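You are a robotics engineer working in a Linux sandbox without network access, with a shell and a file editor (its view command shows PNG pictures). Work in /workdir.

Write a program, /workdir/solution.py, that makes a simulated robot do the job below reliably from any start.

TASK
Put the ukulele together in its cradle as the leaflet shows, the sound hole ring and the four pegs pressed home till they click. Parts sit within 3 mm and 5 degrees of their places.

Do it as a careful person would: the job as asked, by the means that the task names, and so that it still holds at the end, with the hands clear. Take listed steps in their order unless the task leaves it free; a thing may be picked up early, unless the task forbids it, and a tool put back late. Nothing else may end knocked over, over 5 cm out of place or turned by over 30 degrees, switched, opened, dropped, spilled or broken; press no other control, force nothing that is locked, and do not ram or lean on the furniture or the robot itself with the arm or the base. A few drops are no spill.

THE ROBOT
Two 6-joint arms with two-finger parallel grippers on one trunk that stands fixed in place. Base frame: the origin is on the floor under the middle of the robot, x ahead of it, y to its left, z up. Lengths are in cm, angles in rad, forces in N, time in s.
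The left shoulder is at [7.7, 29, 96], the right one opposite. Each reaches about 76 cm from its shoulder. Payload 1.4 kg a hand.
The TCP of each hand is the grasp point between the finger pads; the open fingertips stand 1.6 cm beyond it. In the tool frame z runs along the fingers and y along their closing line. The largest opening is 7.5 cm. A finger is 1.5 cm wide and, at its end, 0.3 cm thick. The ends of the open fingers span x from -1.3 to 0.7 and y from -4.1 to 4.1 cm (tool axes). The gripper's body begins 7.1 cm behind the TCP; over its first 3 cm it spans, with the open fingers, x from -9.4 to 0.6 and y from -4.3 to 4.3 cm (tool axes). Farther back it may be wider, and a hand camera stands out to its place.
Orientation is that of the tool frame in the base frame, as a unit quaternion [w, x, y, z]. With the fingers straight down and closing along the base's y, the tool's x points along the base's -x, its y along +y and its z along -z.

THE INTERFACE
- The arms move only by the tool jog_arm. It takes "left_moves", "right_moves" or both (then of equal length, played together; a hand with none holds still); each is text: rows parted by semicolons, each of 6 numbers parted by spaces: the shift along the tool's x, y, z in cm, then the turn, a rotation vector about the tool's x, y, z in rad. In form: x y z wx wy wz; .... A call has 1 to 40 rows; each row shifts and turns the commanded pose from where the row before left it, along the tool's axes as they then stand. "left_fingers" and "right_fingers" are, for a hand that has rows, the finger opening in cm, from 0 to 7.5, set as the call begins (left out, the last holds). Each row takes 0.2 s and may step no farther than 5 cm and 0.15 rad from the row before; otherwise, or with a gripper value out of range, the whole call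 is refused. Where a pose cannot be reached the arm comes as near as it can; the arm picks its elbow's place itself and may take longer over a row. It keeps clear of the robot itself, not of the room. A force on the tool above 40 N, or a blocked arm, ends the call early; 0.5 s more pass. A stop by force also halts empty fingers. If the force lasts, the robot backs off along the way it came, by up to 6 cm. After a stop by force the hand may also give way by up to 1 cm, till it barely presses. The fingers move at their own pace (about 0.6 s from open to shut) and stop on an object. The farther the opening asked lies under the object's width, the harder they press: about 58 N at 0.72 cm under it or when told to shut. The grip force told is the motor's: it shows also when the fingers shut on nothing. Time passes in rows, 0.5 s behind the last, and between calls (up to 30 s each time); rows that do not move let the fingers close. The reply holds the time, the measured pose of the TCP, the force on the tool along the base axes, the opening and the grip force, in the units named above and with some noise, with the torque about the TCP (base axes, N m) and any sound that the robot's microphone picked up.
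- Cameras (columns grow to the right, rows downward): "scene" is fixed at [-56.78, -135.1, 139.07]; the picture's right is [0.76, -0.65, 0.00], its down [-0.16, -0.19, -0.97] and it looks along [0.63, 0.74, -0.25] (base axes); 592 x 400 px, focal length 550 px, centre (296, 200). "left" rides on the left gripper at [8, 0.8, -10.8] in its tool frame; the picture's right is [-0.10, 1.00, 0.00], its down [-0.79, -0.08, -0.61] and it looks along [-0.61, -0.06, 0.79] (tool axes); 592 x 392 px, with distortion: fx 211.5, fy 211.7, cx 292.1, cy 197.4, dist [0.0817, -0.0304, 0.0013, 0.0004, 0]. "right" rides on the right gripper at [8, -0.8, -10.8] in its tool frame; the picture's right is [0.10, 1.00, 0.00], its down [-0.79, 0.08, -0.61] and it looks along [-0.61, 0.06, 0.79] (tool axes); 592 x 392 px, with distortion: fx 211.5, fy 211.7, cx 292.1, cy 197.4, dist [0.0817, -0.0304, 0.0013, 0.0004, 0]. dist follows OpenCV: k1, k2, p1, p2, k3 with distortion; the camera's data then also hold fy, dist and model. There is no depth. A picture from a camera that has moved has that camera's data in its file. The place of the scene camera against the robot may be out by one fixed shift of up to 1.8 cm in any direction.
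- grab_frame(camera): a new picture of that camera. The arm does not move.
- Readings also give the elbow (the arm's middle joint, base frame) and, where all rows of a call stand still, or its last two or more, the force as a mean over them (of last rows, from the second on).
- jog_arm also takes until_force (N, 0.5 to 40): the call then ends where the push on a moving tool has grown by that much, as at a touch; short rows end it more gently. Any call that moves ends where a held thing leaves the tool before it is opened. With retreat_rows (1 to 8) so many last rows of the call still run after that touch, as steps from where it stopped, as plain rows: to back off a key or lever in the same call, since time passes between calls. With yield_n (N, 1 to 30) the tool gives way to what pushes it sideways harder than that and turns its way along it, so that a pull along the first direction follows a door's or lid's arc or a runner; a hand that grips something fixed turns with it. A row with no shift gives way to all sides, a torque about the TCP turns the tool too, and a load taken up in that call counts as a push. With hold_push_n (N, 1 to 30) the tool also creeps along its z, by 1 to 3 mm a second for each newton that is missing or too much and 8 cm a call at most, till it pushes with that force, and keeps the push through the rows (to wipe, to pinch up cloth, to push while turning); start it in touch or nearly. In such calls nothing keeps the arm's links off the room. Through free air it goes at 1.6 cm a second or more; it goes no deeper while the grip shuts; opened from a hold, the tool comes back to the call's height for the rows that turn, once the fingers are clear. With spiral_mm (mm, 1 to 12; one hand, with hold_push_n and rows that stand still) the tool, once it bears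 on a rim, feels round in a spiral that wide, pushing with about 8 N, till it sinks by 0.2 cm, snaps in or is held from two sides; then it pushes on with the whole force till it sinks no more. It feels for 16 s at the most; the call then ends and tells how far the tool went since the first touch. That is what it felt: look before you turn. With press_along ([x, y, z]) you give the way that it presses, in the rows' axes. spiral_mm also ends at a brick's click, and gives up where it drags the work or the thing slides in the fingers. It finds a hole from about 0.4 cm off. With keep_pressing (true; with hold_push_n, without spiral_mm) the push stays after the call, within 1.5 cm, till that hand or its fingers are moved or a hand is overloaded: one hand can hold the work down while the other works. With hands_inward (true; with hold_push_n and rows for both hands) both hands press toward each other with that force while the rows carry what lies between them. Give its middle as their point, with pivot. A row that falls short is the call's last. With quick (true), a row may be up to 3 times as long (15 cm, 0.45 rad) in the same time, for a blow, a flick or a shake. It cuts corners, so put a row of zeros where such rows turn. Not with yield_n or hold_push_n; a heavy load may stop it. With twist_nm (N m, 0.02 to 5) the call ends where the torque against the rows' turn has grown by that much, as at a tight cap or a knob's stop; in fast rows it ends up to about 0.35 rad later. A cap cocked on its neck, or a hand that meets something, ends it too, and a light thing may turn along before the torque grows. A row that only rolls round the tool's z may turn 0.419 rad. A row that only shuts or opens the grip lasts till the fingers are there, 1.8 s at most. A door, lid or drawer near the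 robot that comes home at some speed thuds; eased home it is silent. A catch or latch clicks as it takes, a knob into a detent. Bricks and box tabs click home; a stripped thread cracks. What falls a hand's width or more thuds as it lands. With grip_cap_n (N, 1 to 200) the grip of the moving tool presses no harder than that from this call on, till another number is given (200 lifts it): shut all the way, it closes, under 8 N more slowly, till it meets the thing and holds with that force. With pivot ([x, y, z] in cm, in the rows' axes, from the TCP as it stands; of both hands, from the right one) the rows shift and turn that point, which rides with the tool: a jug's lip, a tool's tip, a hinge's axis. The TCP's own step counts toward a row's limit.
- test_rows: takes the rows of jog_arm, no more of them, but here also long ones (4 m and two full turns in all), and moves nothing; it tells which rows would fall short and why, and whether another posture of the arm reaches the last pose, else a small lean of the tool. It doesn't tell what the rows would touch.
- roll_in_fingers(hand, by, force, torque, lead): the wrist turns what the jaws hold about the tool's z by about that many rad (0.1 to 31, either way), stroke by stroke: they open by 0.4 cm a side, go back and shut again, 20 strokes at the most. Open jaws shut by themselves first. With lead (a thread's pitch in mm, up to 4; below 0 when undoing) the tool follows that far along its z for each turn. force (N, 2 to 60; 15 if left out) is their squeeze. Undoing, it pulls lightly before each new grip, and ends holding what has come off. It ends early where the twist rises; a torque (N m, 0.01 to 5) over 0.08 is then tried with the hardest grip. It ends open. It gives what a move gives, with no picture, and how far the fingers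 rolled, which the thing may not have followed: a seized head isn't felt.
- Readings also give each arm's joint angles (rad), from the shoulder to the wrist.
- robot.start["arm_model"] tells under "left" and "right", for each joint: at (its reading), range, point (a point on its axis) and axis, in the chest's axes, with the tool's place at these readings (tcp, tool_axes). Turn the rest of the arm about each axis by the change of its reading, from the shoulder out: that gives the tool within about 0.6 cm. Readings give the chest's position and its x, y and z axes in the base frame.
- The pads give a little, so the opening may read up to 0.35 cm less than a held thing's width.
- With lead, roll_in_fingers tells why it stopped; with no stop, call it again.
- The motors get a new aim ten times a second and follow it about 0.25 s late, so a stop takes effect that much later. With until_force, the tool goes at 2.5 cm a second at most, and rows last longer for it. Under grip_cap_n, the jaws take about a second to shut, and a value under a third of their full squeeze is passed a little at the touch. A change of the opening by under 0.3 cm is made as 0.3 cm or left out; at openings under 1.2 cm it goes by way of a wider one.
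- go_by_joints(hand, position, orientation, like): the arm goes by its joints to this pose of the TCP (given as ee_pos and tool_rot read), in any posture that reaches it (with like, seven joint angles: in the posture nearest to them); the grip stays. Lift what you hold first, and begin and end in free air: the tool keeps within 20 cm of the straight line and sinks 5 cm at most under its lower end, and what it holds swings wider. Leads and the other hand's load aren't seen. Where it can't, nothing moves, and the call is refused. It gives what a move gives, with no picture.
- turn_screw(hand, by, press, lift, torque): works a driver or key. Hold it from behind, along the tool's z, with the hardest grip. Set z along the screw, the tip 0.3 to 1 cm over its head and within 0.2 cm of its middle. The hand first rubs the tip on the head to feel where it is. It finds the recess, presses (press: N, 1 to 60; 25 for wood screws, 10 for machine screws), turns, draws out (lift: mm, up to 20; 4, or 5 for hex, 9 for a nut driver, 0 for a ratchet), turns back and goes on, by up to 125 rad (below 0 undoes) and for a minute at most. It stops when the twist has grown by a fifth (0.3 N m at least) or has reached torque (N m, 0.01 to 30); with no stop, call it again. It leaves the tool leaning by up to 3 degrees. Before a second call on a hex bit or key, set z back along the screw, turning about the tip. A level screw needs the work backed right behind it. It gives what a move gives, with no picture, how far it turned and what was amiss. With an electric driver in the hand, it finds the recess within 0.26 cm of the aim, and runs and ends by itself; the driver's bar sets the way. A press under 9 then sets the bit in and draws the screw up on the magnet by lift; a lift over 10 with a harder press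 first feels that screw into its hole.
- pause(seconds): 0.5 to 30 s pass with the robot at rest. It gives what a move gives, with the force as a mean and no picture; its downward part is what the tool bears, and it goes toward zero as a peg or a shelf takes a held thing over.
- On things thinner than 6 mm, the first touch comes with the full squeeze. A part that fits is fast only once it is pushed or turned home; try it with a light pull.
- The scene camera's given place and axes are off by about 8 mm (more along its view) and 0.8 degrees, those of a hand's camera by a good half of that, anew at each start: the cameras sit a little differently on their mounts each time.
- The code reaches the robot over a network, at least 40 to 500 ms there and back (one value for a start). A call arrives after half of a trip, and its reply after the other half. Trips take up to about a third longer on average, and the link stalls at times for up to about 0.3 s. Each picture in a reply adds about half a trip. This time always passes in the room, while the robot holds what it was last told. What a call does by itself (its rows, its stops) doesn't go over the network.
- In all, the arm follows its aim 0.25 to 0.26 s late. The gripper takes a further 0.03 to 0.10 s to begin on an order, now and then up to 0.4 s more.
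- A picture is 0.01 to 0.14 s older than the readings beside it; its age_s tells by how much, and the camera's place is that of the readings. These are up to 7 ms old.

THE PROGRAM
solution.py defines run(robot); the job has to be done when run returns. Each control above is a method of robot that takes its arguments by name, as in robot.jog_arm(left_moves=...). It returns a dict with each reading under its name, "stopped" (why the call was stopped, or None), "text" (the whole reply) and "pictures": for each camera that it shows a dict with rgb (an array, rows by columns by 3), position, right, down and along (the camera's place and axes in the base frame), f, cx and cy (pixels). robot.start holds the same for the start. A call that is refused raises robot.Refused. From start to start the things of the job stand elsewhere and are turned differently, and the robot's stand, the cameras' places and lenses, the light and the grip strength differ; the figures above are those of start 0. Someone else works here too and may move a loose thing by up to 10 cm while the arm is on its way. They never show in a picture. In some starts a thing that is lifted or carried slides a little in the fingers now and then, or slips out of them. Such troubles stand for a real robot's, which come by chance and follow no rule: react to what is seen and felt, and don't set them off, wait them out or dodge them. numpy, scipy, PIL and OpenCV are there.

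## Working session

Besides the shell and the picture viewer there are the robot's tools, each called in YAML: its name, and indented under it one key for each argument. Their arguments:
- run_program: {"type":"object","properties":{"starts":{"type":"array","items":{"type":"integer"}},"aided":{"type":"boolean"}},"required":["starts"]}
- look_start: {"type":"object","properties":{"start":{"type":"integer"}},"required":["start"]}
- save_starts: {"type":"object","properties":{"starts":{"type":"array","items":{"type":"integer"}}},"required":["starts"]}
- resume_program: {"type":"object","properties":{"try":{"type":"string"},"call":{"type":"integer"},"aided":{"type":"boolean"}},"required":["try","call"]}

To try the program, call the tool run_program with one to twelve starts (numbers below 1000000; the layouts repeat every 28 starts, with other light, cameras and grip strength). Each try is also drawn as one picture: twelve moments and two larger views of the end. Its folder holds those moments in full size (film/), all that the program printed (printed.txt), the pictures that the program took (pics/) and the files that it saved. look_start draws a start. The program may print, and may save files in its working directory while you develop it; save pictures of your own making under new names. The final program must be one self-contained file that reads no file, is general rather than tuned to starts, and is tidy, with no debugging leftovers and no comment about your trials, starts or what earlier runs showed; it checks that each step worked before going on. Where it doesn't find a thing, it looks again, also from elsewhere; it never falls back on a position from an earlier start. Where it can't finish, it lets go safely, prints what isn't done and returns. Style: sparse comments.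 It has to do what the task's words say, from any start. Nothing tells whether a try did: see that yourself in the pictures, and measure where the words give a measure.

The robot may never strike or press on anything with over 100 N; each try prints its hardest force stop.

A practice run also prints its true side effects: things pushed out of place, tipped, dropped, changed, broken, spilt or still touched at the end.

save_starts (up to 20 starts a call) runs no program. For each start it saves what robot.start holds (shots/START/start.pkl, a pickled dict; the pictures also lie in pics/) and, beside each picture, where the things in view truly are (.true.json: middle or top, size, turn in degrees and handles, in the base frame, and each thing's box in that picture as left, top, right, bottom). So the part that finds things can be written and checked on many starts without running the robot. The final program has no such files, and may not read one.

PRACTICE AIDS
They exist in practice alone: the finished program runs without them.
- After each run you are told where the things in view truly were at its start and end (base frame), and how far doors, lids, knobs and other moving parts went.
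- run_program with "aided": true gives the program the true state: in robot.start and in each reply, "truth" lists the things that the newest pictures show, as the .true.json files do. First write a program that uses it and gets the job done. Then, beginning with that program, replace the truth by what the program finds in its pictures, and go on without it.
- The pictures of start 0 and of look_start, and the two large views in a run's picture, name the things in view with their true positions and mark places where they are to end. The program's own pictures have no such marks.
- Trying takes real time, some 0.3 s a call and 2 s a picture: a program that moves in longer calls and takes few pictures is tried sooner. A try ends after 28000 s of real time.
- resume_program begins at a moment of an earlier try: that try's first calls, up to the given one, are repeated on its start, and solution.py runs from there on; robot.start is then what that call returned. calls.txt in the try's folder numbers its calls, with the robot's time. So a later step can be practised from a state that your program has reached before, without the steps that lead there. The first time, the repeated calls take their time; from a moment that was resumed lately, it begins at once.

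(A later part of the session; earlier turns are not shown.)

```bash
cd /workdir/dev; wc src/*; cat src/i_hands.py
```

```text
    76    245   1800 src/a_base.py
   268   1582  12957 src/b_shapes.py
   193   1459  10793 src/c_vision.py
   253   1759  13052 src/d_arm.py
   124   1004   7613 src/e_find.py
   166   1186   8451 src/f_parts.py
   185   1372   9965 src/g_space.py
   281   1956  16007 src/h_scene.py
   234   1357  11731 src/i_hands.py
   247   1081  10862 src/j_job.py
  2027  13001 103231 total
# ---------------------------------------------------------------- handling

class Hands(Scene):
    """The moves that touch things."""

    def take_hold(self, arm, T, width, name):
        way = T[:3, 2]
        arm.exit = -3.5 * way
        arm.settle(backed(T, 1.6), FINGERTIPS, way, .08)
        if arm.advance(T, FINGERTIPS, way, stride=.45) and arm.short_of(T, FINGERTIPS, way) > .3:
            raise Trouble('the fingers met something beside the %s' % name)
        arm.relax()
        arm.settle(T, FINGERTIPS, 0 * way, .1, 3)
        arm.grip(0)
        log('gripped', name, width, arm.opening, gap(T, arm.T) * (1, 1, 1, 57, 57, 57)) #DEV
        if not width - .55 < arm.opening < width + .3 or arm.opening < .08:
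            raise Trouble('the %s was missed' % name)
        arm.relax()

    def pick(self, arm, part, grasp):
        grasps = GRASPS[part.name]
        G, width, planned = grasps.T[grasp], grasps.width[grasp], part.T @ grasps.T[grasp]
        self.travel(arm, backed(planned, HOVER), opening_for(width, GAP + .4))
        part.loosen(.3, 3)
        view = self.look(arm, part)
        if part.name == 'bridge':
            self.face(part, view)
        if part.name == 'ring':
            part.T = min((part.T @ turn for turn in SYMMETRIES['ring']), key=lambda T: norm(gap(planned, T @ G)[3:]))
        change = gap(planned, part.T @ G)
        if norm(change[:3]) > 1.2 or norm(change[3:]) > 10 * DEG:
            raise Trouble('the %s lies otherwise than planned' % part.name)
        part.tried.append((arm, grasp))
        arm.line(backed(part.T @ G, 2), opening=opening_for(width))
        self.look(arm, part)
        self.take_hold(arm, part.T @ G, width, part.name)
        tip = pose(FINGERTIPS[0])
        slip = gap(tip, inv(arm.T) @ part.T @ G @ tip) * (1, 0, 1, 0, 1, 0)
        part.T, part.riding, part.flat, arm.held = tip @ step(slip) @ inv(G @ tip), True, False, part
        part.cov, part.not_at, part.handled, arm.exit = part.doubt(.04, 1.5), [], True, 3 * Z

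    def lift(self, arm):
        arm.line(moved(arm.T, 2.8 * Z), .8)
        arm.exit = None
        self.look(arm, arm.held)

    def leave(self, arm):
        """Opens the fingers a little and draws them back."""
        arm.relax()
        T, part, arm.exit = arm.T, arm.held, -3.5 * arm.T[:3, 2]
        arm.grip(min(arm.opening + 1, 7.5))
        if part:
            part.T, part.riding, part.flat, arm.held = T @ part.T, False, False, None
            part.cov = part.doubt(.12, 2.5)
        arm.line(backed(arm.T, 2), .6)
        arm.line(moved(backed(arm.T, 2), Z), 1.5, opening=max(arm.opening, 4))
        arm.exit = None

    def put_down(self, arm, spot):
        part = arm.held
        self.travel(arm, moved(spot @ inv(part.T), 2 * Z))
        if part.found:
            self.look(arm, part)
        arm.exit = 3 * Z
        arm.advance(spot @ inv(part.T), FINGERTIPS, -Z, .2, .35, patience=.6)
        self.leave(arm)
        self.look(arm, part)

    def lay_aside(self, arm):
        space, part = self.space(), arm.held
        spots, cost = free_spots(part, space)
        tool = spots @ inv(part.T)
        cost = cost + strain(arm, [tool, backed(tool, 4)], [(space, moved(tool, .3 * Z), min(arm.opening + 1, 7.5))]).clip(0, 50)
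        cost = cost + 50 * (leeway(arm.joints(tool)) < 0) + .03 * norm(tool[:, :3, 3] - arm.T[:3, 3])
        if not len(cost):
            raise Trouble('there is no room for the %s' % part.name)
        self.put_down(arm, spots[cost.argmin()])

    def insert(self, arm, seat, turn):
        """Brings the held part over or before its seat and feels it in."""
        part, way = arm.held, seat.way
        goal = lambda: seat.T @ turn @ inv(part.T)
        hover = lambda gap: moved(goal(), -(seat.entry + gap) * way)
        probes = lambda: apply(part.T, seat.probes)
        left = lambda: arm.short_of(goal(), probes(), way)
        focus = [part] + [self.neck] * (part.name in ('nut', 'peg'))
        self.travel(arm, moved(hover(1.5), -5.5 * X * (part.name == 'fretboard')))
        self.look(arm, part, *[self.neck] * (seat.carrier is self.neck))
        if part.name == 'fretboard':
            arm.line(hover(1.2))
        for attempt in range(6):
            off = np.cross(self.random.normal(0, .02 * min(attempt, 4), 3), way) - .28 * Y * (part.name == 'nut')
            if attempt % 2 == 0 or seat.entry > 2:
                arm.line(hover(.45))
                arm.settle(hover(.45), probes(), way, .1, 4)
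                self.look(arm, *focus)
            arm.settle(moved(hover(.35), off), probes(), way, .04)
            arm.exit = -(seat.entry + 1) * way
            log('poke', off, truth(part)) #DEV
            if part.name == 'peg':
                arm.advance(moved(hover(-3.6), off), probes(), way, 0, .35, patience=.6)
            elif part.name == 'neck':
                arm.advance(moved(hover(-.6), off), probes(), way, 0, .25, .4, .45)
            elif part.name == 'nut':
                arm.advance(moved(hover(-.42), off), probes(), way, 0, .2, patience=.45)
                arm.advance(hover(-.42), probes(), Y, .18, .15, patience=.3)
                arm.advance(moved(goal(), -arm.short_of(goal(), probes(), Y) * Y), probes(), way, -.05, .2, patience=.45)
            else:
                arm.advance(moved(goal(), off), probes(), way, 0, .2, seat.entry - .3, .45)
            if seat.entry > 2:
                arm.relax()
                self.look(arm, *focus)
                log('poked', left(), gap(seat.T @ turn, arm.T @ part.T) * (1, 1, 1, 57, 57, 57), truth(part)) #DEV
                if part.name == 'peg' and left() < seat.entry - .8:
                    return
                if part.name == 'neck' and left() < seat.entry - .3:
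                    arm.press(goal(), probes().mean(0) - 2 * part.T[:3, :3] @ seat.local_way, way, 4, .3, sway=1.3 * DEG)
            log('insert', part.name, attempt, left(), (apply(goal(), probes()) - apply(arm.T, probes())).ravel(), truth(part)) #DEV
            if left() < seat.short:
                return
            arm.relax()
            arm.line(moved(arm.T, -(seat.entry + .35 - left()) * way), .5)
        raise Trouble('the %s does not go in' % part.name)

    def touch(self, arms, place, opening, alone=True):
        """Sets the fingertips of one of the arms on a place; returns the arm and its pose."""
        space, options = self.space(), []
        for arm in arms:
            turns = np.array([leaning(a * DEG, lean * DEG) for a in range(0, 360, 10) for lean in (8, 16, 24, 32, 40, 46, 52)])
            poses = np.array([pose(place() - R @ TIP, R) for R in turns])
            cost = strain(arm, [moved(poses, -1.5 * Z), moved(poses, 3 * Z)], [(space, moved(poses, .9 * Z), opening)])
            outward = unit((place() - shoulder(arm.side) - arm.errors[:3]) * (1, 1, 0))
            cost += 1.5 * (1 + turns[:, 2, 2]) + 2 * (1 + unit(turns[:, :, 0] * (1, 1, 0)) @ outward)
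            options.append((cost.min() + .02 * norm(place() - arm.T[:3, 3]), arm, turns[cost.argmin()]))
        cost, arm, R = min(options, key=lambda option: option[0])
        if np.isinf(cost):
            raise Trouble('a place cannot be pressed on')
        log('touch', arm.name, cost, R[:, 2]) #DEV
        self.travel(arm, pose(place() + 2.2 * Z - R @ TIP, R), opening, alone)
        self.look(arm)
        T, arm.exit = pose(place() - R @ TIP, R), 3.5 * Z
        arm.settle(moved(T, .9 * Z), TIP[None], -Z, .08, 4)
        arm.advance(T, TIP[None], -Z, 3, .3, patience=.5)
        return arm, T

    def withdraw(self, arm, opening=None):
        arm.relax()
        if arm.exit is not None:
            shift, arm.exit = arm.exit, None
            arm.line(moved(arm.T, shift), opening=opening)

    def press_down(self, part, seat):
        spot, opening, limit = PRESSES[part.name]
        self.arms[0].heard = self.arms[1].heard = ''
        arm, T = self.touch(self.arms, lambda: apply(part.T, spot), opening)
        seat.clicked = arm.clicked() or arm.press(T, TIP, -Z, limit, 1.5)
        self.withdraw(arm, 5)
        return arm

    def press_peg(self, arm, seat):
        """Pushes the held peg home while the other hand keeps the neck down in its rest."""
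        part, neck = arm.held, seat.carrier
        arm.exit = None
        place = lambda: apply(neck.T, (.7 * np.sign(seat.way[0]), -5.5, .56))
        helper, T = self.touch([self.other(arm)], place, 1.5, alone=False)
        helper.press(T, TIP, -Z, 9, 2.5, 1.6)
        for attempt in range(3):
            turn = min(SYMMETRIES['peg'], key=lambda turn: norm(gap(seat.T @ turn, arm.T @ part.T)[3:]))
            tip = part.T[:3, 3]
            T = pose(apply(arm.T, tip), (seat.T @ turn @ inv(part.T))[:3, :3]) @ pose(-tip)
            arm.drive([arm.joints(T)], loaded=True)
            seat.clicked = arm.press(T, tip, seat.way, 13 + attempt, seat.entry, .7)
            arm.relax()
            log('PEG', seat.clicked, truth(part)) #DEV
            if seat.clicked:
                break
            self.look(arm, part, neck)
        self.leave(arm)
        self.withdraw(helper)

    def haul(self, shifts):
        """Slides the board along x with both hands, each by its own shift. The world frame goes with the board."""
        space, holds = self.space(), {}
        for arm, shift in zip(self.arms, shifts):
            cost, *hold = plan_haul(arm, shift, space)
            log('HAUL', arm.name, shift, cost, apply(hold[0], TIP), np.arccos(-hold[0][2, 2]) / DEG) #DEV
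            if np.isfinite(cost):
                holds[arm] = shift, *hold
        if len(holds) < 2:
            raise Trouble('the board cannot be held')
        for arm, (_, T, width) in holds.items():
            self.park(arm)
        for arm, (_, T, width) in holds.items():
            self.travel(arm, backed(T, 3), opening_for(width), alone=False)
            self.look(arm)
            self.take_hold(arm, T, width, 'board')
        ends = lambda: np.array([apply(arm.T, TIP) for arm in self.arms]) * (1, 1, 0)
        before, way = ends(), np.sign(sum(shifts)) * X
        left = {arm: shift * way[0] for arm, (shift, _, _) in holds.items()}
        pushes = {arm: arm.pushes(moved(arm.T, left[arm] * way), TIP, way, 1.2, rise=.4 * (way[0] < 0)) for arm in holds}
        try:
            for arm in self.arms * 40:
                if left[arm] > max(0, left[self.other(arm)] - 2):
                    force, left[arm] = next(pushes[arm])
                    if force > 16:
                        break
        finally:
            for arm in self.arms:
                arm.relax()
            after = ends()
            turn = np.cross(unit(before[0] - before[1]), unit(after[0] - after[1]))
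            self.rebase(pose(before.mean(0), rot(-turn)) @ pose(-after.mean(0)))
        for arm in self.arms:
            self.leave(arm)
        for arm in self.arms:
            self.look(arm)
            log('HAULED', self.table.T[:2, 3], rotvec(self.table.T[:3, :3])[2] / DEG, arm.errors[:3], truth(self.body)) #DEV

    def rebase(self, M):
        for arm in self.arms:
            arm.errors = arm.rebased(M)
            arm.unlearn()
        self.table.T, self.views = M @ self.table.T, []
        for part in self.standing():
            if part.floor() == TABLE_Z:
                part.T = M @ part.T
                part.loosen(.5, 2)
            elif part.points[:, 2].min() < -.4:
                self.lose(part)


# Where a part is pressed on, how far the fingers are open for that, and the force.
PRESSES = dict(neck=((0, -.8, 0), 2, 6), fretboard=((0, -7, .56), 2, 5), nut=((0, 0, 1.1), 1.5, 4), ring=((0, 0, .32), 4.35, 18),
               bridge=((0, .6, .9), 2, 6), saddle=((0, 0, 1.1), 1.5, 4))
```

```bash
cd /workdir/dev; cat src/j_job.py; cat run_a.py
```

```text
# ---------------------------------------------------------------- the job

NEAR = (54, 52)  # how far before the base the body's middle line may lie, at the left and at the right hand
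CLICKING = ('ring', 'peg')


class Job(Hands):
    def __init__(self, robot):
        super().__init__(robot)
        self.located, self.hauls = set(), 0
        self.seats = seats_of(self.body, self.neck, self.named('bridge'))

    def survey(self):
        for arm in self.arms:
            if arm not in self.located:
                self.station(self.other(arm), *PARK)
                self.locate(arm)
                self.located.add(arm)
        for place in (0, -47, 0), (1, 21, 0):
            self.glance(place)
        for part in self.parts:
            if not part.found:
                self.find(part, 6 if part.name == 'saddle' else 14)
                log('FOUND', part.name, part.found, part.place) #DEV

    def need(self, part):
        if not part.found and not self.find(part):
            raise Trouble('the %s was not found' % part.name)

    def move(self, part, seat, later=None):
        """Picks a part up and brings it to a better spot, or into its seat; then it returns the arm."""
        route = plan(self.arms, part, seat, self.space(part), later)
        if np.isinf(route.cost):
            part.loosen(.5, 5)
            self.look_at(part.place, part)
            raise Trouble('the %s cannot be taken' % part.name)
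        arm, G = route.arm, GRASPS[part.name].T[route.grasp] #DEV
        log('ROUTE', part.name, route.cost, arm.name, 'lean/tilt', np.arcsin(G[2, :2]) / DEG, G[:3, 3], part.place, isinstance(route.target, tuple) or route.target[:3, 3]) #DEV
        arm, stuck = route.arm, part.name == 'peg' and seat.holds(part)
        self.pick(arm, part, route.grasp)
        if not stuck:
            self.lift(arm)
            if not isinstance(route.target, tuple):
                self.put_down(arm, route.target)
                part.tried = []
                return None
            arm.heard = ''
            self.insert(arm, *route.target)
            seat.clicked = arm.clicked()
        if part.name == 'peg':
            self.press_peg(arm, seat)
        else:
            self.leave(arm)
        return arm

    def clear_away(self, in_the_way, later):
        for part in self.parts:
            for _ in range(3):
                if part.last_seen is not None:
                    self.need(part)
                if part.found and not part.seat and in_the_way(part):
                    self.move(part, next(seat for seat in self.seats if seat.kind == part.name), later)

    def bring_near(self):
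        """Draws the board to where the hands reach the whole neck from above."""
        shifts = [min(near + arm.errors[0], 0) for arm, near in zip(self.arms, NEAR)]
        if shifts[1] > -2.5 or self.hauls > 3:
            return
        later = [copy.copy(arm) for arm in self.arms]
        for arm, shift in zip(later, shifts):
            arm.errors = arm.rebased(pose(-shift * X))
        self.clear_away(lambda part: part.place[0] < -21.5 or (part.points < (-22, 99, -.3)).all(1).any(), later)
        self.hauls += 1
        self.haul(shifts)
        if NEAR[1] + self.arms[1].errors[0] < -2.5:
            raise Trouble('the board is still far off')

    def clear_neck_rest(self):
        under = lambda part: part is not self.neck and (abs(part.points[:, :2] - (0, -27)) < (2.8, 15)).all(1).any()
        self.clear_away(under, self.arms)

    def fill(self, seat):
        loose = [part for part in self.parts if part.name == seat.kind and not part.seat]
        for _ in range(6):
            part = min(loose, key=lambda part: (not part.found, not seat.holds(part), part.place[0]))
            if not seat.clicked:
                self.need(part)
                arm = self.press_down(part, seat) if seat.kind in PRESSES and seat.holds(part) else self.move(part, seat)
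                if not arm:
                    continue
            log('RELEASED', part.name, seat.clicked, truth(part)) #DEV
            if seat.clicked or part is self.neck or seat.kind != 'peg' and self.confirm(part, seat, arm) and seat.kind != 'ring':
                part.seat, seat.part, part.found, part.tried = seat, part, True, []
                if part is self.neck:
                    self.look(arm, part)
                else:
                    part.move_to(seat.T)
                    seat.carrier.riders.append(part)
                return
            if seat.kind == 'peg':
                self.look(arm, part, self.neck)
        raise Trouble('the %s is not home' % seat.kind)

    def confirm(self, part, seat, arm=None):
        """Whether a part sits in its seat; it takes two pictures to say no. The first is the arm's, as it stands."""
        riders, focus, doubts = seat.carrier.riders, [self.neck] * (seat.carrier is self.neck), 0
        for k in range(4):
            part.move_to(seat.T)
            seat.carrier.riders = riders + [part] * (part not in riders)
            try:
                view = self.look(arm, *focus) if arm and k == 0 else self.look_at(part.place, *focus)
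            finally:
                seat.carrier.riders = riders
            things = self.fixtures + self.standing() + hand_things(view.opening)
            part.cov = part.doubt(.2, 2 if part.name != 'fretboard' else 1)
            share, count = view.fit(things, [part], (6, 3, 2), part.group(), 2)[part]
            there, shown = presence(view, things, part)
            log('CONFIRM', part.name, share, int(count), there, shown, np.array(seat.misfit(part)), truth(part)) #DEV
            seen = share > .55 and there > .45
            if seen and shown > .2 and seat.holds(part) and seat.misfit(part)[1] < (.45 if part.name == 'ring' else .22):
                part.move_to(seat.T)
                return True
            doubts += shown > .2
            if doubts == 2:
                break
        if not seen:
            self.lose(part)
        return False

    def inspect(self):
        """Looks at the parts that only lie in their seats, and takes any that has moved as loose again."""
        for seat in self.seats[1:]:
            if seat.part and seat.kind not in CLICKING and not self.confirm(seat.part, seat):
                for part in seat.part.group():
                    part.seat.carrier.riders.remove(part)
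                    part.seat.part, part.seat = None, None

    def askew(self):
        """The angle between the neck and the body."""
        self.look_at((0, -14, TOP), self.body, self.neck, nearest=27)
        log('ASKEW', gap(self.seats[0].T, self.neck.T) * (1, 1, 1, 57, 57, 57), gap(np.eye(4), self.body.T) * (1, 1, 1, 57, 57, 57), truth(self.neck)) #DEV
        return gap(self.seats[0].T, self.neck.T)[5]

    def straighten(self):
        """The joint has play: swings the head by a peg till the neck is in line with the body."""
        for _ in range(5):
            angle = self.askew()
            if abs(angle) < .3 * DEG:
                return
            grasps, options = GRASPS['peg'], []
            for part, arm in itertools.product([seat.part for seat in self.seats[6:8]], self.arms):
                chosen = np.flatnonzero(grasps.final)
                cost = grasps.cost[chosen] + strain_lying(arm, grasps, chosen, part.T, self.space(part))
                options.append((cost.min(), arm, part, chosen[cost.argmin()]))
            _, arm, part, k = min(options, key=lambda option: option[0])
            self.travel(arm, backed(part.T @ grasps.T[k], 2.5), opening_for(grasps.width[k]))
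            self.look(arm, self.neck)
            self.take_hold(arm, part.T @ grasps.T[k], grasps.width[k], 'peg')
            shift = angle * (part.place[1] - self.neck.T[1, 3]) * X
            arm.advance(moved(arm.T, shift), FINGERTIPS, unit(shift), 0, .2, patience=2)
            self.neck.move_to(self.neck.T @ pose(turn=rot(-angle * Z)))
            self.leave(arm)
        raise Trouble('the neck stays askew')

    def put_back(self):
        for _ in range(3):
            shifts = [apply(self.table.T, (0, y, 0))[0] for y in (20, -33)]
            if max(shifts) < 2.5:
                return
            self.haul(np.maximum(shifts, 0))

    def recover(self):
        """Gets both hands clear and empty."""
        for arm in self.arms:
            part = arm.held
            if part and arm.opening < GRASPS[part.name].width.min() / 4:
                self.lose(part)
                part.T, part.riding, arm.held = arm.T @ part.T, False, None
            if arm.held and arm.exit is None and any(seat.holds(self.placed(arm)) for seat in self.seats if seat.kind == part.name):
                self.leave(arm)
            if not arm.held and arm.exit is not None:
                arm.relax()
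                arm.grip(min(arm.opening + 1, 7.5))
            self.withdraw(arm)
        for arm in self.arms:
            if arm.held:
                self.lay_aside(arm)
            if arm.mismatches > 1:
                self.park(self.other(arm))
                self.park(arm)
                arm.unlearn()
                self.locate(arm)

    @staticmethod
    def placed(arm):
        part = copy.copy(arm.held)
        part.T = arm.T @ part.T
        return part

    def attempt(self, step, *arguments, tries=8):
        for k in range(tries):
            try:
                if k:
                    self.recover()
                step(*arguments)
                checkpoint(self) #DEV
                return
            except (Trouble, self.robot.Refused) as trouble:
                log('TROUBLE', step.__name__, trouble) #DEV
                reason = trouble
        raise Trouble(reason)

    def assemble(self):
        self.attempt(self.survey)
        self.attempt(self.bring_near)
        if not self.neck.seat:
            self.attempt(self.clear_neck_rest)
        for _ in range(3):
            for seat in self.seats:
                if not seat.part:
                    self.attempt(self.fill, seat, tries=10)
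            self.attempt(self.straighten)
            self.attempt(self.inspect)
            if all(seat.part for seat in self.seats):
                return

    def finish(self):
        self.recover()
        self.put_back()
        if all(seat.part for seat in self.seats):
            self.straighten()

    def rest(self):
        self.recover()
        for arm in self.arms:
            self.park(arm)


def run(robot):
    job = Job(robot)
    for phase in (job.assemble, lambda: job.attempt(job.finish, tries=4), lambda: job.attempt(job.rest, tries=3)):
        try:
            phase()
        except Trouble as trouble:
            print('Gave up:', trouble)
    missing = [seat.kind for seat in job.seats if not seat.part]
    print('Not fitted: ' + ', '.join(missing) if missing else 'The ukulele is put together.')
_run=run; _Job=Job
def run(robot):
    import traceback,pickle,os,time
    global checkpoint,Job
    class Count:
        n=0; start=robot.start; Refused=robot.Refused; pics=0; k=0
        def __getattr__(s,k):
            def f(**a):
                Count.n+=1; Count.pics+=k=='grab_frame'; r=getattr(robot,k)(**a)
                if r.get('truth'): TRUTH['now']=r['truth']['things'] if isinstance(r['truth'],dict) else r['truth']
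                return r
            return f
    t0=time.time(); cfg=eval(open('/workdir/dev/cfg.txt').read()); cfg={**cfg.get('all',{}),**cfg.get(int(os.getcwd().split('start')[-1]),{})}
    TRUTH['also']=cfg.get('also',('body',))
    class Stop(Exception): pass
    global log
    log0=log
    def log(*a):
        log0(*a); Count.tr=getattr(Count,'tr',0)+(a[0]=='TROUBLE')
        if Count.tr>cfg.get('troubles',99) and a[0]=='TROUBLE': raise Stop
    def checkpoint(job):
        Count.k+=1; P=job.parts+[job.body]
        pickle.dump(dict(n=Count.n,k=Count.k,table=job.table.T,hauls=job.hauls,clicked=[s.clicked for s in job.seats],arms=[{a:v for a,v in vars(x).items() if a not in('robot','held')} for x in job.arms],
            parts=[dict({a:v for a,v in vars(p).items() if a not in('shape','seat','riders','tried')},seat=p.seat and job.seats.index(p.seat),riders=[job.parts.index(r) for r in p.riders]) for p in P]),open('ck%d.pkl'%Count.k,'wb'))
        done=sum(bool(s.part) for s in job.seats)
        log('CHECKPOINT',Count.k,'done',done,'call',Count.n,'pics',Count.pics,'t',int(time.time()-t0))
        pickle.dump(DUMPS,open('dumps.pkl','wb'))
        if done>=cfg.get('stop',99) or Count.k>=cfg.get('stopk',99): raise Stop
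    if cfg.get('ck'):
        d=pickle.load(open(cfg['ck'],'rb')); Count.n=d['n']; Count.k=d['k']-2; Arm.__init__=lambda s,r,n:vars(s).update(d['arms'][n=='right'],robot=r,held=None)
        def Job(r):
            job=_Job(r); job.table.T=d['table']; job.hauls=d['hauls']; job.located=set(job.arms)
            for s,c in zip(job.seats,d['clicked']): s.clicked=c
            for p,v in zip(job.parts+[job.body],d['parts']):
                vars(p).update(v,seat=None if v['seat'] is None else job.seats[v['seat']],riders=[job.parts[r] for r in v['riders']])
                if p.seat: p.seat.part=p
            exec(cfg.get('code',''),globals(),locals())
            return job
    try: _run(Count())
    except Stop: pass
    except Exception: print(traceback.format_exc()[-500:])
    pickle.dump(DUMPS,open('dumps.pkl','wb'))
```

```bash
cd /workdir/dev; cat s.sh; cat src/a_base.py src/d_arm.py; ls ../runs/036_start1 | head -30
```

```text
#!/bin/bash
# s.sh run-glob [pattern] : short summary
for d in /workdir/runs/$1; do echo == $d; cat $d/printed.txt | tail -3; sed 's/  */ /g; s/\[ /[/g; s/, /,/g' $d/log.txt | grep "${2:-^TROUBLE\|^ROUTE\|^RELEASED\|^PRESSED\|^PEG\|^ASKEW\|^HAULED\|^INSPECT\|^ !}" | cut -c1-${3:-170}; done
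"""Assembles the ukulele kit.

Lengths are in cm. The world frame is the work board's: its origin lies on the board under the
middle of the body, x points away from the robot, y to the body's tail, z up.
"""
import collections
import copy
import itertools

import cv2
import numpy as np
from scipy.spatial import ConvexHull, cKDTree
from scipy.spatial.transform import Rotation

DEG = np.pi / 180
X, Y, Z = np.eye(3)


def rot(vector):
    return Rotation.from_rotvec(vector).as_matrix()


def rotvec(matrix):
    return Rotation.from_matrix(matrix).as_rotvec()


def pose(place=(0, 0, 0), turn=None):
    T = np.eye(4)
    T[:3, 3] = place
    if turn is not None:
        T[:3, :3] = turn
    return T


def inv(T):
    return pose(-T[:3, :3].T @ T[:3, 3], T[:3, :3].T)


def step(d):
    return pose(d[:3], rot(d[3:]))


def gap(A, B):
    """The shift and turn, in A's axes, that lead from pose A to pose B."""
    D = inv(A) @ B
    return np.r_[D[:3, 3], rotvec(D[:3, :3])]


def apply(T, points):
    return np.asarray(points, float) @ T[:3, :3].T + T[:3, 3]


def backed(T, distance):
    return T @ pose(-distance * Z)


def moved(T, by):
    return pose(by) @ T


def norm(vectors):
    return np.linalg.norm(vectors, axis=-1)


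def unit(vectors):
    return vectors / (norm(vectors)[..., None] + 1e-12)


def spread(shift, turn):
    """Covariance of a pose from deviations in cm and degrees."""
    return np.diag(np.r_[np.broadcast_to(shift, 3), np.broadcast_to(turn, 3) * DEG] ** 2)


LOG = open('log.txt', 'w') if __name__ != 'S' else None #DEV
def log(*a): #DEV
    if LOG: print(*[np.array2string(np.asarray(x), precision=2, suppress_small=True, max_line_width=200, floatmode='fixed') if isinstance(x, (float, np.ndarray, np.floating)) else x for x in a], file=LOG, flush=True) #DEV
# ---------------------------------------------------------------- arms

LINKS, ELBOW_SET, TOOL = np.array([26.39, 25.22, 7.38]), .2407, np.array([4.4, 0, 16.63])
LIMITS = np.array([(-2.583, 1.17), (-1.535, 2.059), (ELBOW_SET, 3.054), (-1.535, 1.535), (.035, 3.106), (-2.059, 2.059)])
STIFFNESS = np.array([8000, 8000, 8000, 1000, 1000, 1000])  # N cm per rad
FRICTION = np.array([5.5, 12, 4.5, 4, 4.5, 5]) / 1000  # rad by which a joint trails its command
PLAY = np.array([1.2, 1.5, 2, 4.5, 4.5, 3]) / 1000
SWIVEL, BACKLASH = np.eye(6)[0], .0027
SIDES = dict(left=1, right=-1)


class Trouble(Exception):
    """A step went wrong; the job looks anew and tries again."""


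def shoulder(side):
    return np.array([6, 30 * side, 95.98])


def forward(side, q):
    swivel, pitch = rot(-side * q[0] * Z), np.cumsum(q[1:4]) - (0, ELBOW_SET, 0)
    wrist = shoulder(side) + swivel @ (2 + LINKS @ np.sin(pitch), 0, LINKS @ np.cos(pitch))
    R = swivel @ rot(pitch[2] * Y) @ rot(-side * (q[4] - np.pi / 2) * X) @ rot(-side * q[5] * Z)
    return pose(wrist + R @ TOOL, R)


def backward(side, T):
    """Joint angles for one or many tool poses; the elbow is straight where a pose is too far."""
    R = T[..., :3, :3]
    x, y, z = np.moveaxis(T[..., :3, 3] - R @ TOOL - shoulder(side), -1, 0)
    swivel = np.arctan2(y, x)
    c, s = np.cos(swivel)[..., None], np.sin(swivel)[..., None]
    out, across = c * R[..., 0, :] + s * R[..., 1, :], c * R[..., 1, :] - s * R[..., 0, :]
    pitch = (np.arctan2(out[..., 2], R[..., 2, 2]) + np.pi / 2) % (2 * np.pi) - np.pi / 2
    r, z = np.hypot(x, y) - 2 - LINKS[2] * np.sin(pitch), z - LINKS[2] * np.cos(pitch)
    a, b = LINKS[:2]
    bend = np.arccos(np.clip((r * r + z * z - a * a - b * b) / (2 * a * b), -1, 1))
    lift = np.arctan2(r, z) - np.arctan2(b * np.sin(bend), a + b * np.cos(bend))
    return np.stack([-side * swivel, lift, bend + ELBOW_SET, pitch - lift - bend - ELBOW_SET,
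                     np.pi / 2 + side * np.arcsin(np.clip(across[..., 2], -1, 1)),
                     -side * np.arctan2(across[..., 0], across[..., 1])], -1)


def leeway(q):
    """How far, in rad, the nearest joint is from its limit; the elbow has to stay a little bent."""
    return np.minimum(q - LIMITS[:, 0] - (0, 0, .2, 0, 0, 0), LIMITS[:, 1] - q).min(-1)


def jacobian(function, x):
    T = function(x)
    return np.array([gap(T, function(x + 1e-5 * e)) for e in np.eye(len(x))]).T / 1e-5


def leaning(heading, lean):
    """The tool's turn with the camera behind the fingers, which lean forward from straight down."""
    return rot(heading * Z) @ rot(-lean * Y) @ np.diag([-1., 1, -1])


def camera_pose(picture):
    axes = Rotation.from_matrix(np.array([picture['right'], picture['down'], picture['along']]).T)
    return pose(picture['position'], axes.as_matrix())


def eased(count):
    return (1 - np.cos(np.arange(1, count + 1) * np.pi / count)) / 2


class Arm:
    """One arm. Its true pose is the read one plus errors that are learnt from every picture:
    the base's place, joint offsets, the tool's seat, the swivel's backlash and the joints' momentary play.

    `aim` holds the joint angles that the present command would give in free air;
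    `exit`, while the hand is at work, the shift that takes it clear.
    """

    def __init__(self, robot, name):
        self.robot, self.name, self.side = robot, name, SIDES[name]
        self.errors = np.r_[-59, -13, -74.9, np.zeros(19)]
        self.cov = np.diag(np.r_[10, 10, .6, .02, .02, .02, .07, .05, .05, [.1] * 3, [.008] * 3, .001, PLAY] ** 2)
        self.swivel = self.slack = 0
        self.read(robot.start)
        self.aim, self.lead, self.held, self.heard = self.q, np.zeros(6), None, ''
        self.exit, self.mismatches = None, 0
        self.mount = inv(forward(self.side, self.q - BACKLASH * self.slack * SWIVEL)) @ camera_pose(robot.start['pictures'][name])

    def read(self, reply):
        self.opening = reply[self.name + '_opening']
        q = np.delete(reply[self.name + '_joint angles'], 2)
        J = jacobian(lambda q: pose(forward(self.side, q)[:3, 3]), q)[:3]
        q += J.T @ np.linalg.solve(J @ J.T + 200 * np.eye(3), reply[self.name + '_ee_pos'] - forward(self.side, q)[:3, 3])
        self.slack = np.clip(self.slack - (q[0] - self.swivel) / max(BACKLASH + self.errors[15], .0005), -1, 1)
        self.swivel, self.q = q[0], q + BACKLASH * self.slack * SWIVEL

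    def offsets(self, errors):
        return errors[3:9] + errors[15] * self.slack * SWIVEL + errors[16:]

    def pose_at(self, q, errors=None):
        e = self.errors if errors is None else errors
        return moved(forward(self.side, q + self.offsets(e)) @ step(e[9:15]), e[:3])

    @property
    def T(self):
        return self.pose_at(self.q)

    def joints(self, T):
        T = T @ inv(step(self.errors[9:15]))
        T[..., :3, 3] -= self.errors[:3]
        q = backward(self.side, T)
        return np.where(q[..., 2:3] > ELBOW_SET, q - self.offsets(self.errors), q)

    def doubt(self):
        H = jacobian(lambda e: self.pose_at(self.q, e), self.errors)
        return H, H @ self.cov @ H.T

    def learn(self, T, cov):
        self.errors[16:] = 0
        H, before = self.doubt()
        before = before + spread(.003, .01)
        for _ in range(4):
            self.errors = self.errors + self.cov @ H.T @ np.linalg.solve(before, gap(self.T, T))
        after = self.cov - self.cov @ H.T @ np.linalg.solve(before + cov + spread(.05, .1), H @ self.cov)
        self.cov[:16, :16] = after[:16, :16]

    def rebased(self, M):
        """The errors for a world frame whose points are M times the present ones."""
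        errors, place = self.errors.copy(), shoulder(self.side) + self.errors[:3]
        errors[:3] += apply(M, place) - place
        errors[3] -= self.side * rotvec(M[:3, :3])[2]
        return errors

    def unlearn(self):
        self.cov[:4, :4] += np.diag([1.2, 1.2, .1, .025]) ** 2

    def send(self, commands, opening, rest):
        poses = [forward(self.side, commands[0])]
        for a, b in zip(commands, commands[1:]):
            d = gap(forward(self.side, a), forward(self.side, b))
            poses += [forward(self.side, c) for c in np.linspace(a, b, 2 + int(max(norm(d[:3]) / 4, norm(d[3:]) / .13)))[1:]]
        rows = [gap(A, B) for A, B in zip(poses, poses[1:])] + [np.zeros(6)] * rest
        fingers = {} if opening is None else {self.name + '_fingers': float(np.clip(opening, 0, 7.5))}
        for k in range(0, len(rows), 40):
            text = ';'.join(' '.join('%.5f' % n for n in row) for row in rows[k:k + 40])
            reply = self.robot.jog_arm(**{self.name + '_moves': text}, **fingers)
            self.read(reply)
            self.heard += reply['text'].lower()
            [log('    !', l) for l in reply['text'].split('\n') if not l.strip().startswith(('left_', 'right_', 'time_s', 'chest', 'left joints allow', 'right joints allow', 'stops so far', 'head pan', 'truth'))] #DEV
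            if reply['stopped'] or 'as far as the arm can' in reply['text']:
                self.aim, self.lead = self.q, np.zeros(6)
                if "robot's body" in reply['text']:
                    self.exit = np.array([4, 2 * self.side, 1.])
                raise Trouble('the %s arm was stopped: %s' % (self.name, reply['stopped'] or 'out of reach'))

    def drive(self, path, opening=None, rest=1, loaded=False):
        """Follows joint angles, leading each joint by its friction."""
        start, commands = self.q, [self.aim + self.lead]
        for q in path:
            self.lead = np.clip(self.lead + 3 * (q - self.aim), -FRICTION, FRICTION)
            self.aim = q
            commands.append(q + self.lead)
        self.send(commands, opening, rest)
        if not loaded:
            moved = ((self.q - start) * np.sign(self.lead) > .002) & (abs(self.lead) > .9 * FRICTION)
            self.lead = np.where(moved, self.lead, np.clip(self.lead + self.aim - self.q, -FRICTION, FRICTION))
            self.aim = self.q

    def swing(self, q, opening=None):
        d = gap(self.T, self.pose_at(q))
        count = 2 + int(max(norm(d[:3]) / 2.5, norm(d[3:]) / .085, abs(q - self.q).max() / .085))
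        self.drive(self.aim + eased(count)[:, None] * (q - self.aim), opening, rest=2)

    def line(self, T, pace=1., opening=None, loaded=False):
        start = self.pose_at(self.aim)
        d = gap(start, T)
        count = 1 + int(max(norm(d[:3]) / pace, norm(d[3:]) / (.05 * pace)))
        path = self.joints(np.array([start @ step(share * d) for share in eased(count)]))
        if leeway(path[-1]) < -.15:
            raise Trouble('a pose is out of reach of the %s arm' % self.name)
        self.drive(path, opening, loaded=loaded)

    def miss(self, T, points, way):
        """How far points of the tool are from where pose T wants them; less counts along the way."""
        off = apply(self.T, points) - apply(T, points)
        return max(norm(off - .7 * np.outer(off @ way, way)).max(), 4 * norm(gap(T, self.T)[3:]))

    def settle(self, T, points, way, tolerance, tries=8):
        for k in range(tries):
            if self.miss(T, points, way) < tolerance * (1 + k / tries):
                return
            self.line(T)

    def grip(self, opening):
        self.drive([], opening, rest=2, loaded=True)

    def short_of(self, T, points, way):
        return np.mean((apply(T, points) - apply(self.T, points)) @ way)

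    def advance(self, T, points, way, beyond=0., stride=.25, steer_till=-9., patience=.9):
        """Goes along the way to pose T in small steps, steering sideways until it is `steer_till` short.

        Ends `beyond` past T, or where the tool has stood still while its command went on by `patience`.
        Returns whether it was held back.
        """
        mark, stalled = self.short_of(T, points, way), 0
        while True:
            left = self.short_of(T, points, way)
            log('  adv', left, stalled, (apply(self.T, points) - apply(moved(T, -left * way), points)).ravel(), gap(T, self.T)[3:] / DEG, truth(self.held)) #DEV
            if left < mark - .12:
                mark, stalled = left, 0
            if left < .04 - beyond or stalled > patience:
                return stalled > patience
            onward = min(stride, max(left + beyond, .15))
            stalled += onward
            here, ahead = self.joints(np.array([moved(T, -d * way) for d in (left, left - onward)]))
            self.drive([self.aim + ahead - here + .8 * (here - self.q) * (left > steer_till)], loaded=True)

    def pushes(self, T, point, way, stride, sway=0., rise=0.):
        """Pushes a point of the tool along the way toward pose T; yields after each step the force and the distance left.

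        What the tool falls short of each step turns into force. The soft joints are commanded ahead by what
        that force bends them, so the push stays straight. `sway` rocks the tool about the point when it sticks,
        and `rise` is the share of the force that is added upward.
        """
        line = lambda left, tilt=0 * Z: moved(T, -left * way) @ pose(point, rot(T[:3, :3].T @ tilt)) @ pose(-point)
        left, force = self.short_of(T, point[None], way), 0
        offset, side = self.q - self.joints(line(left)), unit(np.cross(way, (1, 1, 0)))
        while True:
            J = jacobian(lambda q: pose(apply(self.pose_at(q), point)), self.q)[:3]
            bend = J.T @ (way + rise * Z) / STIFFNESS
            tilts = [sway * rot(a * way) @ side for a in np.arange(9) * np.pi / 4 if sway and force > 2.5] + [0 * Z]
            self.drive(self.joints(np.array([line(left - stride, tilt) for tilt in tilts])) + offset + force * bend, loaded=True)
            before, left = left, self.short_of(T, point[None], way)
            force = max(force + (stride - before + left) / (way @ J @ (J.T @ way / STIFFNESS)), 0)
            log('  press', self.name[0], force, left, apply(self.T, point) - apply(line(left), point), T[:3, :3] @ gap(T, self.T)[3:] / DEG, truth(self.held)) #DEV
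            yield force, left

    def press(self, T, point, way, limit, beyond=.3, stride=.4, sway=0.):
        """Pushes till the point is `beyond` pose T, meets `limit` N or clicks; returns whether it clicked."""
        self.heard = ''
        for force, left in self.pushes(T, point, way, stride, sway):
            if force > limit or left < -beyond or self.clicked():
                return self.clicked()

    def clicked(self):
        return 'snap' in self.heard or 'click' in self.heard

    def relax(self):
        while abs(self.aim - self.q).max() > .04:
            self.drive(np.linspace(self.aim, self.q, 4)[1:], loaded=True)
        self.drive([self.q])
TRUTH = {} #DEV
def truth(part): #DEV
    t = sorted([t for t in TRUTH.get('now', []) if part and t['name'].endswith(part.name)], key=lambda t: -t['centre'][2])[:1] + [t for t in TRUTH.get('now', []) if t['name'].endswith(TRUTH.get('also', ('?',)))] #DEV
    return ' '.join('T%s y%s t%s' % (t['centre'], t['yaw'], t['tilt']) for t in t) #DEV
calls.txt
ck1.pkl
ck2.pkl
ck3.pkl
ck4.pkl
ck5.pkl
ck6.pkl
ck7.pkl
ck8.pkl
ck9.pkl
dumps.pkl
film
film.png
log.txt
o001.jpg
o002.jpg
o003.jpg
o004.jpg
o005.jpg
o006.jpg
o007.jpg
o008.jpg
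o009.jpg
o010.jpg
o011.jpg
o012.jpg
o013.jpg
o014.jpg
o015.jpg
o016.jpg
```

```bash
cd /workdir/dev; cat src/f_parts.py
```

```text
# ---------------------------------------------------------------- the kit

PADS = np.array([0, 0, 1.2])
HALF_TURNS = [pose(turn=rot(np.pi * axis)) for axis in (0 * Z, Z, X, Y)]
RESTING = {kind: [rot(angle * DEG * X) for angle in dict(neck=[5], nut=[0, 90], saddle=[0, 90]).get(kind, [0])] for kind in SHAPES}
HOLDERS = dict(neck=[pose((-16.5, -17.95, NECK_DEPTH))], fretboard=[pose((-18, 19.41, .8))], nut=[pose((-3.5, 20.5, .75))],
               saddle=[pose((4, 20.5, .75))], peg=[pose((x, -44.4, 1.6), rot(np.pi / 2 * Z)) for x in PEG_RESTS])
SYMMETRIES = dict(ring=[pose(turn=rot(a * DEG * Z)) for a in range(0, 360, 15)], peg=HALF_TURNS[::2], nut=HALF_TURNS[:2], saddle=HALF_TURNS[:2])


class Part(Thing):
    def __init__(self, kind):
        super().__init__(kind, SHAPES[kind])
        self.found, self.flat, self.handled, self.seat = False, False, False, None
        self.last_seen, self.not_at, self.tried = None, [], []
        self.middle = (self.shape.low + self.shape.high) / 2

    def doubt(self, shift, turn, upright=True):
        """Covariance of the pose from deviations about the part's middle, in the axes it is given in or its own."""
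        R = self.T[:3, :3].T if upright else np.eye(3)
        A = np.block([[R, np.cross(np.eye(3), self.middle) @ R], [np.zeros((3, 3)), R]])
        return A @ spread(shift, turn) @ A.T

    def loosen(self, shift, turn):
        """Allows for a move; a part that lies flat can only slide."""
        freedom = .08 if self.flat else 1
        self.cov = self.cov + self.doubt((shift, shift, shift * freedom), (turn * freedom, turn * freedom, turn))

    def slide(self, amount):
        """Covariance of the pose of a part that may have slid between the pads."""
        R = self.T[:3, :3].T
        A = np.block([[R, R @ np.cross(np.eye(3), PADS - self.T[:3, 3])], [np.zeros((3, 3)), R]])
        return A @ spread((.1 * amount, .03, .1 * amount), (.6, 4 * amount, .6)) @ A.T

    def expect(self, watched):
        """Allows for what the part may have done since the last picture."""
        if self.riding:
            self.cov = self.slide(.25) if self.name == 'peg' else self.cov + self.slide(1)
        elif self.name == 'body':
            self.move_to(step(.7 * gap(np.eye(4), self.T) * (1, 1, 0, 0, 0, 1)))
            self.cov = spread((.1, .1, .01), (.03, .1, 1)) if watched else spread((.05, .05, .01), (.03, .05, .2))
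        elif self.seat:
            yaw = np.clip(gap(self.seat.T, self.T)[5], -3 * DEG, 3 * DEG)
            self.move_to(self.seat.T @ pose(turn=rot(yaw * Z)))
            self.cov = spread((.04, .08, .03), (.2, 1.2, 2) if watched else (.15, .5, .3))
        else:
            self.loosen(*((.1, 1.) if watched else (.02, .2)))

    @property
    def points(self):
        return apply(self.T, self.shape.points)

    @property
    def place(self):
        return apply(self.T, self.middle)

    def floor(self):
        """The height of the board or the table, if all of the part is over one of them."""
        over = (abs(self.points[:, :2] - (-6.5, -14)) < (16, 40)).all(1)
        return 0 if over.all() else None if over.any() else TABLE_Z


class Seat:
    """Where a part belongs on its carrier. It goes in along `way` and engages `entry` cm before it is home;
    it may be let go `short` of that. `probes` are the points of the part that have to meet."""

    def __init__(self, kind, carrier, T, entry, short, probes, way=-Z):
        self.kind, self.carrier, self.local, self.entry, self.short = kind, carrier, T, entry, short
        self.probes, self.local_way = np.array(probes, float), way
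        self.part, self.clicked = None, False

    @property
    def T(self):
        return self.carrier.T @ self.local

    @property
    def way(self):
        return self.T[:3, :3] @ self.local_way

    def misfit(self, part):
        """How far a part's middle is beside its place and short of it, and by how many degrees it is turned."""
        T = part.T if part.name != 'ring' else part.T @ pose(turn=rot(-gap(self.T, part.T)[5] * Z))
        angle = min(norm(gap(self.T @ turn, T)[3:]) for turn in SYMMETRIES.get(self.kind, [np.eye(4)]))
        off = apply(self.T, part.middle) - part.place
        return norm(np.cross(off, self.way)), off @ self.way, angle / DEG

    def holds(self, part):
        """Whether a part sits here, though perhaps not all the way in."""
        beside, short, angle = self.misfit(part)
        if self.kind == 'peg':
            return beside < .6 and short < self.entry - .8 and angle < 15
        return beside < (.6 if self.kind == 'neck' else .22) and -.4 < short < .7 and angle < 5


def seats_of(body, neck, bridge):
    """In the leaflet's order."""
    seats = [Seat('neck', body, pose((0, -12, TOP)), NECK_DEPTH, .3, [(0, 0, -NECK_DEPTH), (0, 1.5, -NECK_DEPTH)]),
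             Seat('fretboard', neck, pose(), .52, .22, [(0, y, 0) for y in NECK_PINS]),
             Seat('nut', neck, pose((0, np.mean(GROOVE), -.32)), .84, .3, [(-1.8, 0, 0), (1.8, 0, 0)]),
             Seat('ring', body, pose((0, SOUND_HOLE_Y, TOP)), .78, .6, [(0, 0, -.78)]),
             Seat('bridge', body, pose((0, BRIDGE_PIN[1], TOP)), .52, .28, [(-BRIDGE_PIN[0], 0, 0), (BRIDGE_PIN[0], 0, 0)]),
             Seat('saddle', bridge, pose((0, -.51, .3)), .5, .28, [(-2.2, 0, 0), (2.2, 0, 0)])]
    for k in (0, 2, 1, 3):
        T = pose((0, PEG_HOLES[k], PEG_HOLE_Z)) @ HALF_TURNS[k % 2] @ pose((4.38 - HEAD_HALF) * X)
        seats.append(Seat('peg', neck, T, 4.38, .9, [(0, 0, 0)], X))
    return seats


class Grasps:
    """Poses of the tool in a part's axes, with the part's width between the pads, a cost,
    the part's axis that points up, and whether the grasp serves to fit the part."""

    def __init__(self, kind):
        self.rows = []
        getattr(self, kind)()
        self.T, self.width, self.cost, self.up, self.final = map(np.array, zip(*self.rows))

    def add(self, centre, closing, width, height, bite, cost=0., tilts=(0,), tilt_cost=0., up=Z, final=True, watch=None):
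        """Grasps across a section of the part; the fingers end `bite` below its top, lean about
        their closing line and may be tilted about the part's length. The camera should stand toward `watch`."""
        pad = np.array([(x, 0, z) for z in np.linspace(-1, 1.5, 26) for x in np.linspace(-.6 - .86 * (1.5 - z), .6, 15)])
        for y, tilt, lean in itertools.product((closing, -closing), sorted({s * t for t in tilts for s in (-1, 1)}), np.arange(-60, 61, 7.5)):
            B = np.array([np.cross(up, y), y, -up]).T @ rot(tilt * DEG * X)
            c, s, turned = np.cos(tilt * DEG), abs(np.sin(tilt * DEG)), pad @ rot(lean * DEG * Y).T
            depth = turned[:, 2] - turned[:, 2].max() + bite
            shift = (-turned[(depth > 0) & (depth < height), 0].mean(), 0, (width * s - height * c) / 2 + bite - turned[:, 2].max())
            T = pose(centre + B @ shift, B @ rot(lean * DEG * Y))
            unseen = 0 if watch is None else max(9 - (apply(T, (8, 0, -10.8)) - centre) @ watch, 0)
            self.rows.append((T, width * c + height * s, cost + tilt_cost * abs(tilt) + (lean / 55) ** 2 + .2 * unseen, up, final))

    def neck(self):
        for y in (-2, -3, -4.5, -6, -9, -12):
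            self.add((0, y, -.35), X, 4.4 + .044 * y, .7, 1.2, .25 * abs(y + 2), (0, 7), .12, watch=Y)

    def fretboard(self):
        for y in (-2.5, -5, -7.5, -10, -12.5):
            self.add((0, y, .26), X, 4.38 + .046 * y, .52, .48, .1 * abs(y + 7.5), (0, 7), .08)

    def strip(self, length, thickness, bite):
        self.add((0, 0, .55), Y, thickness, 1.1, bite)
        self.add((0, 0, .55), X, length, 1.1, .6, 1.)
        for up in (Y, -Y):
            self.add((0, 0, .55), X, length, thickness, thickness - .02, 1., up=up, final=False)

    def nut(self):
        self.strip(3.6, .51, .4)

    def saddle(self):
        self.strip(4.4, .3, .55)

    def ring(self):
        for a in range(0, 180, 15):
            self.add((0, 0, .16), rot(a * DEG * Z)[0], 5.6, .32, .6)

    def bridge(self):
        self.add((0, 0, .4), Y, 2.18, .8, .62)
        self.add((0, 0, .4), X, 6.8, .8, .62, 2.)
        for x in (-1.6, 1.6):
            self.add((x, 0, .4), Y, 2.18, .8, .62, .6)

    def peg(self):
        self.add((-6.3, 0, 0), Y, 1.9, .64, .62)
        self.add((-3.1, 0, 0), Y, .65, .65, .62, 3., (0, 12, 24, 36), .02, final=False)


GRASPS = {kind: Grasps(kind) for kind in SHAPES if kind != 'body'}
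```

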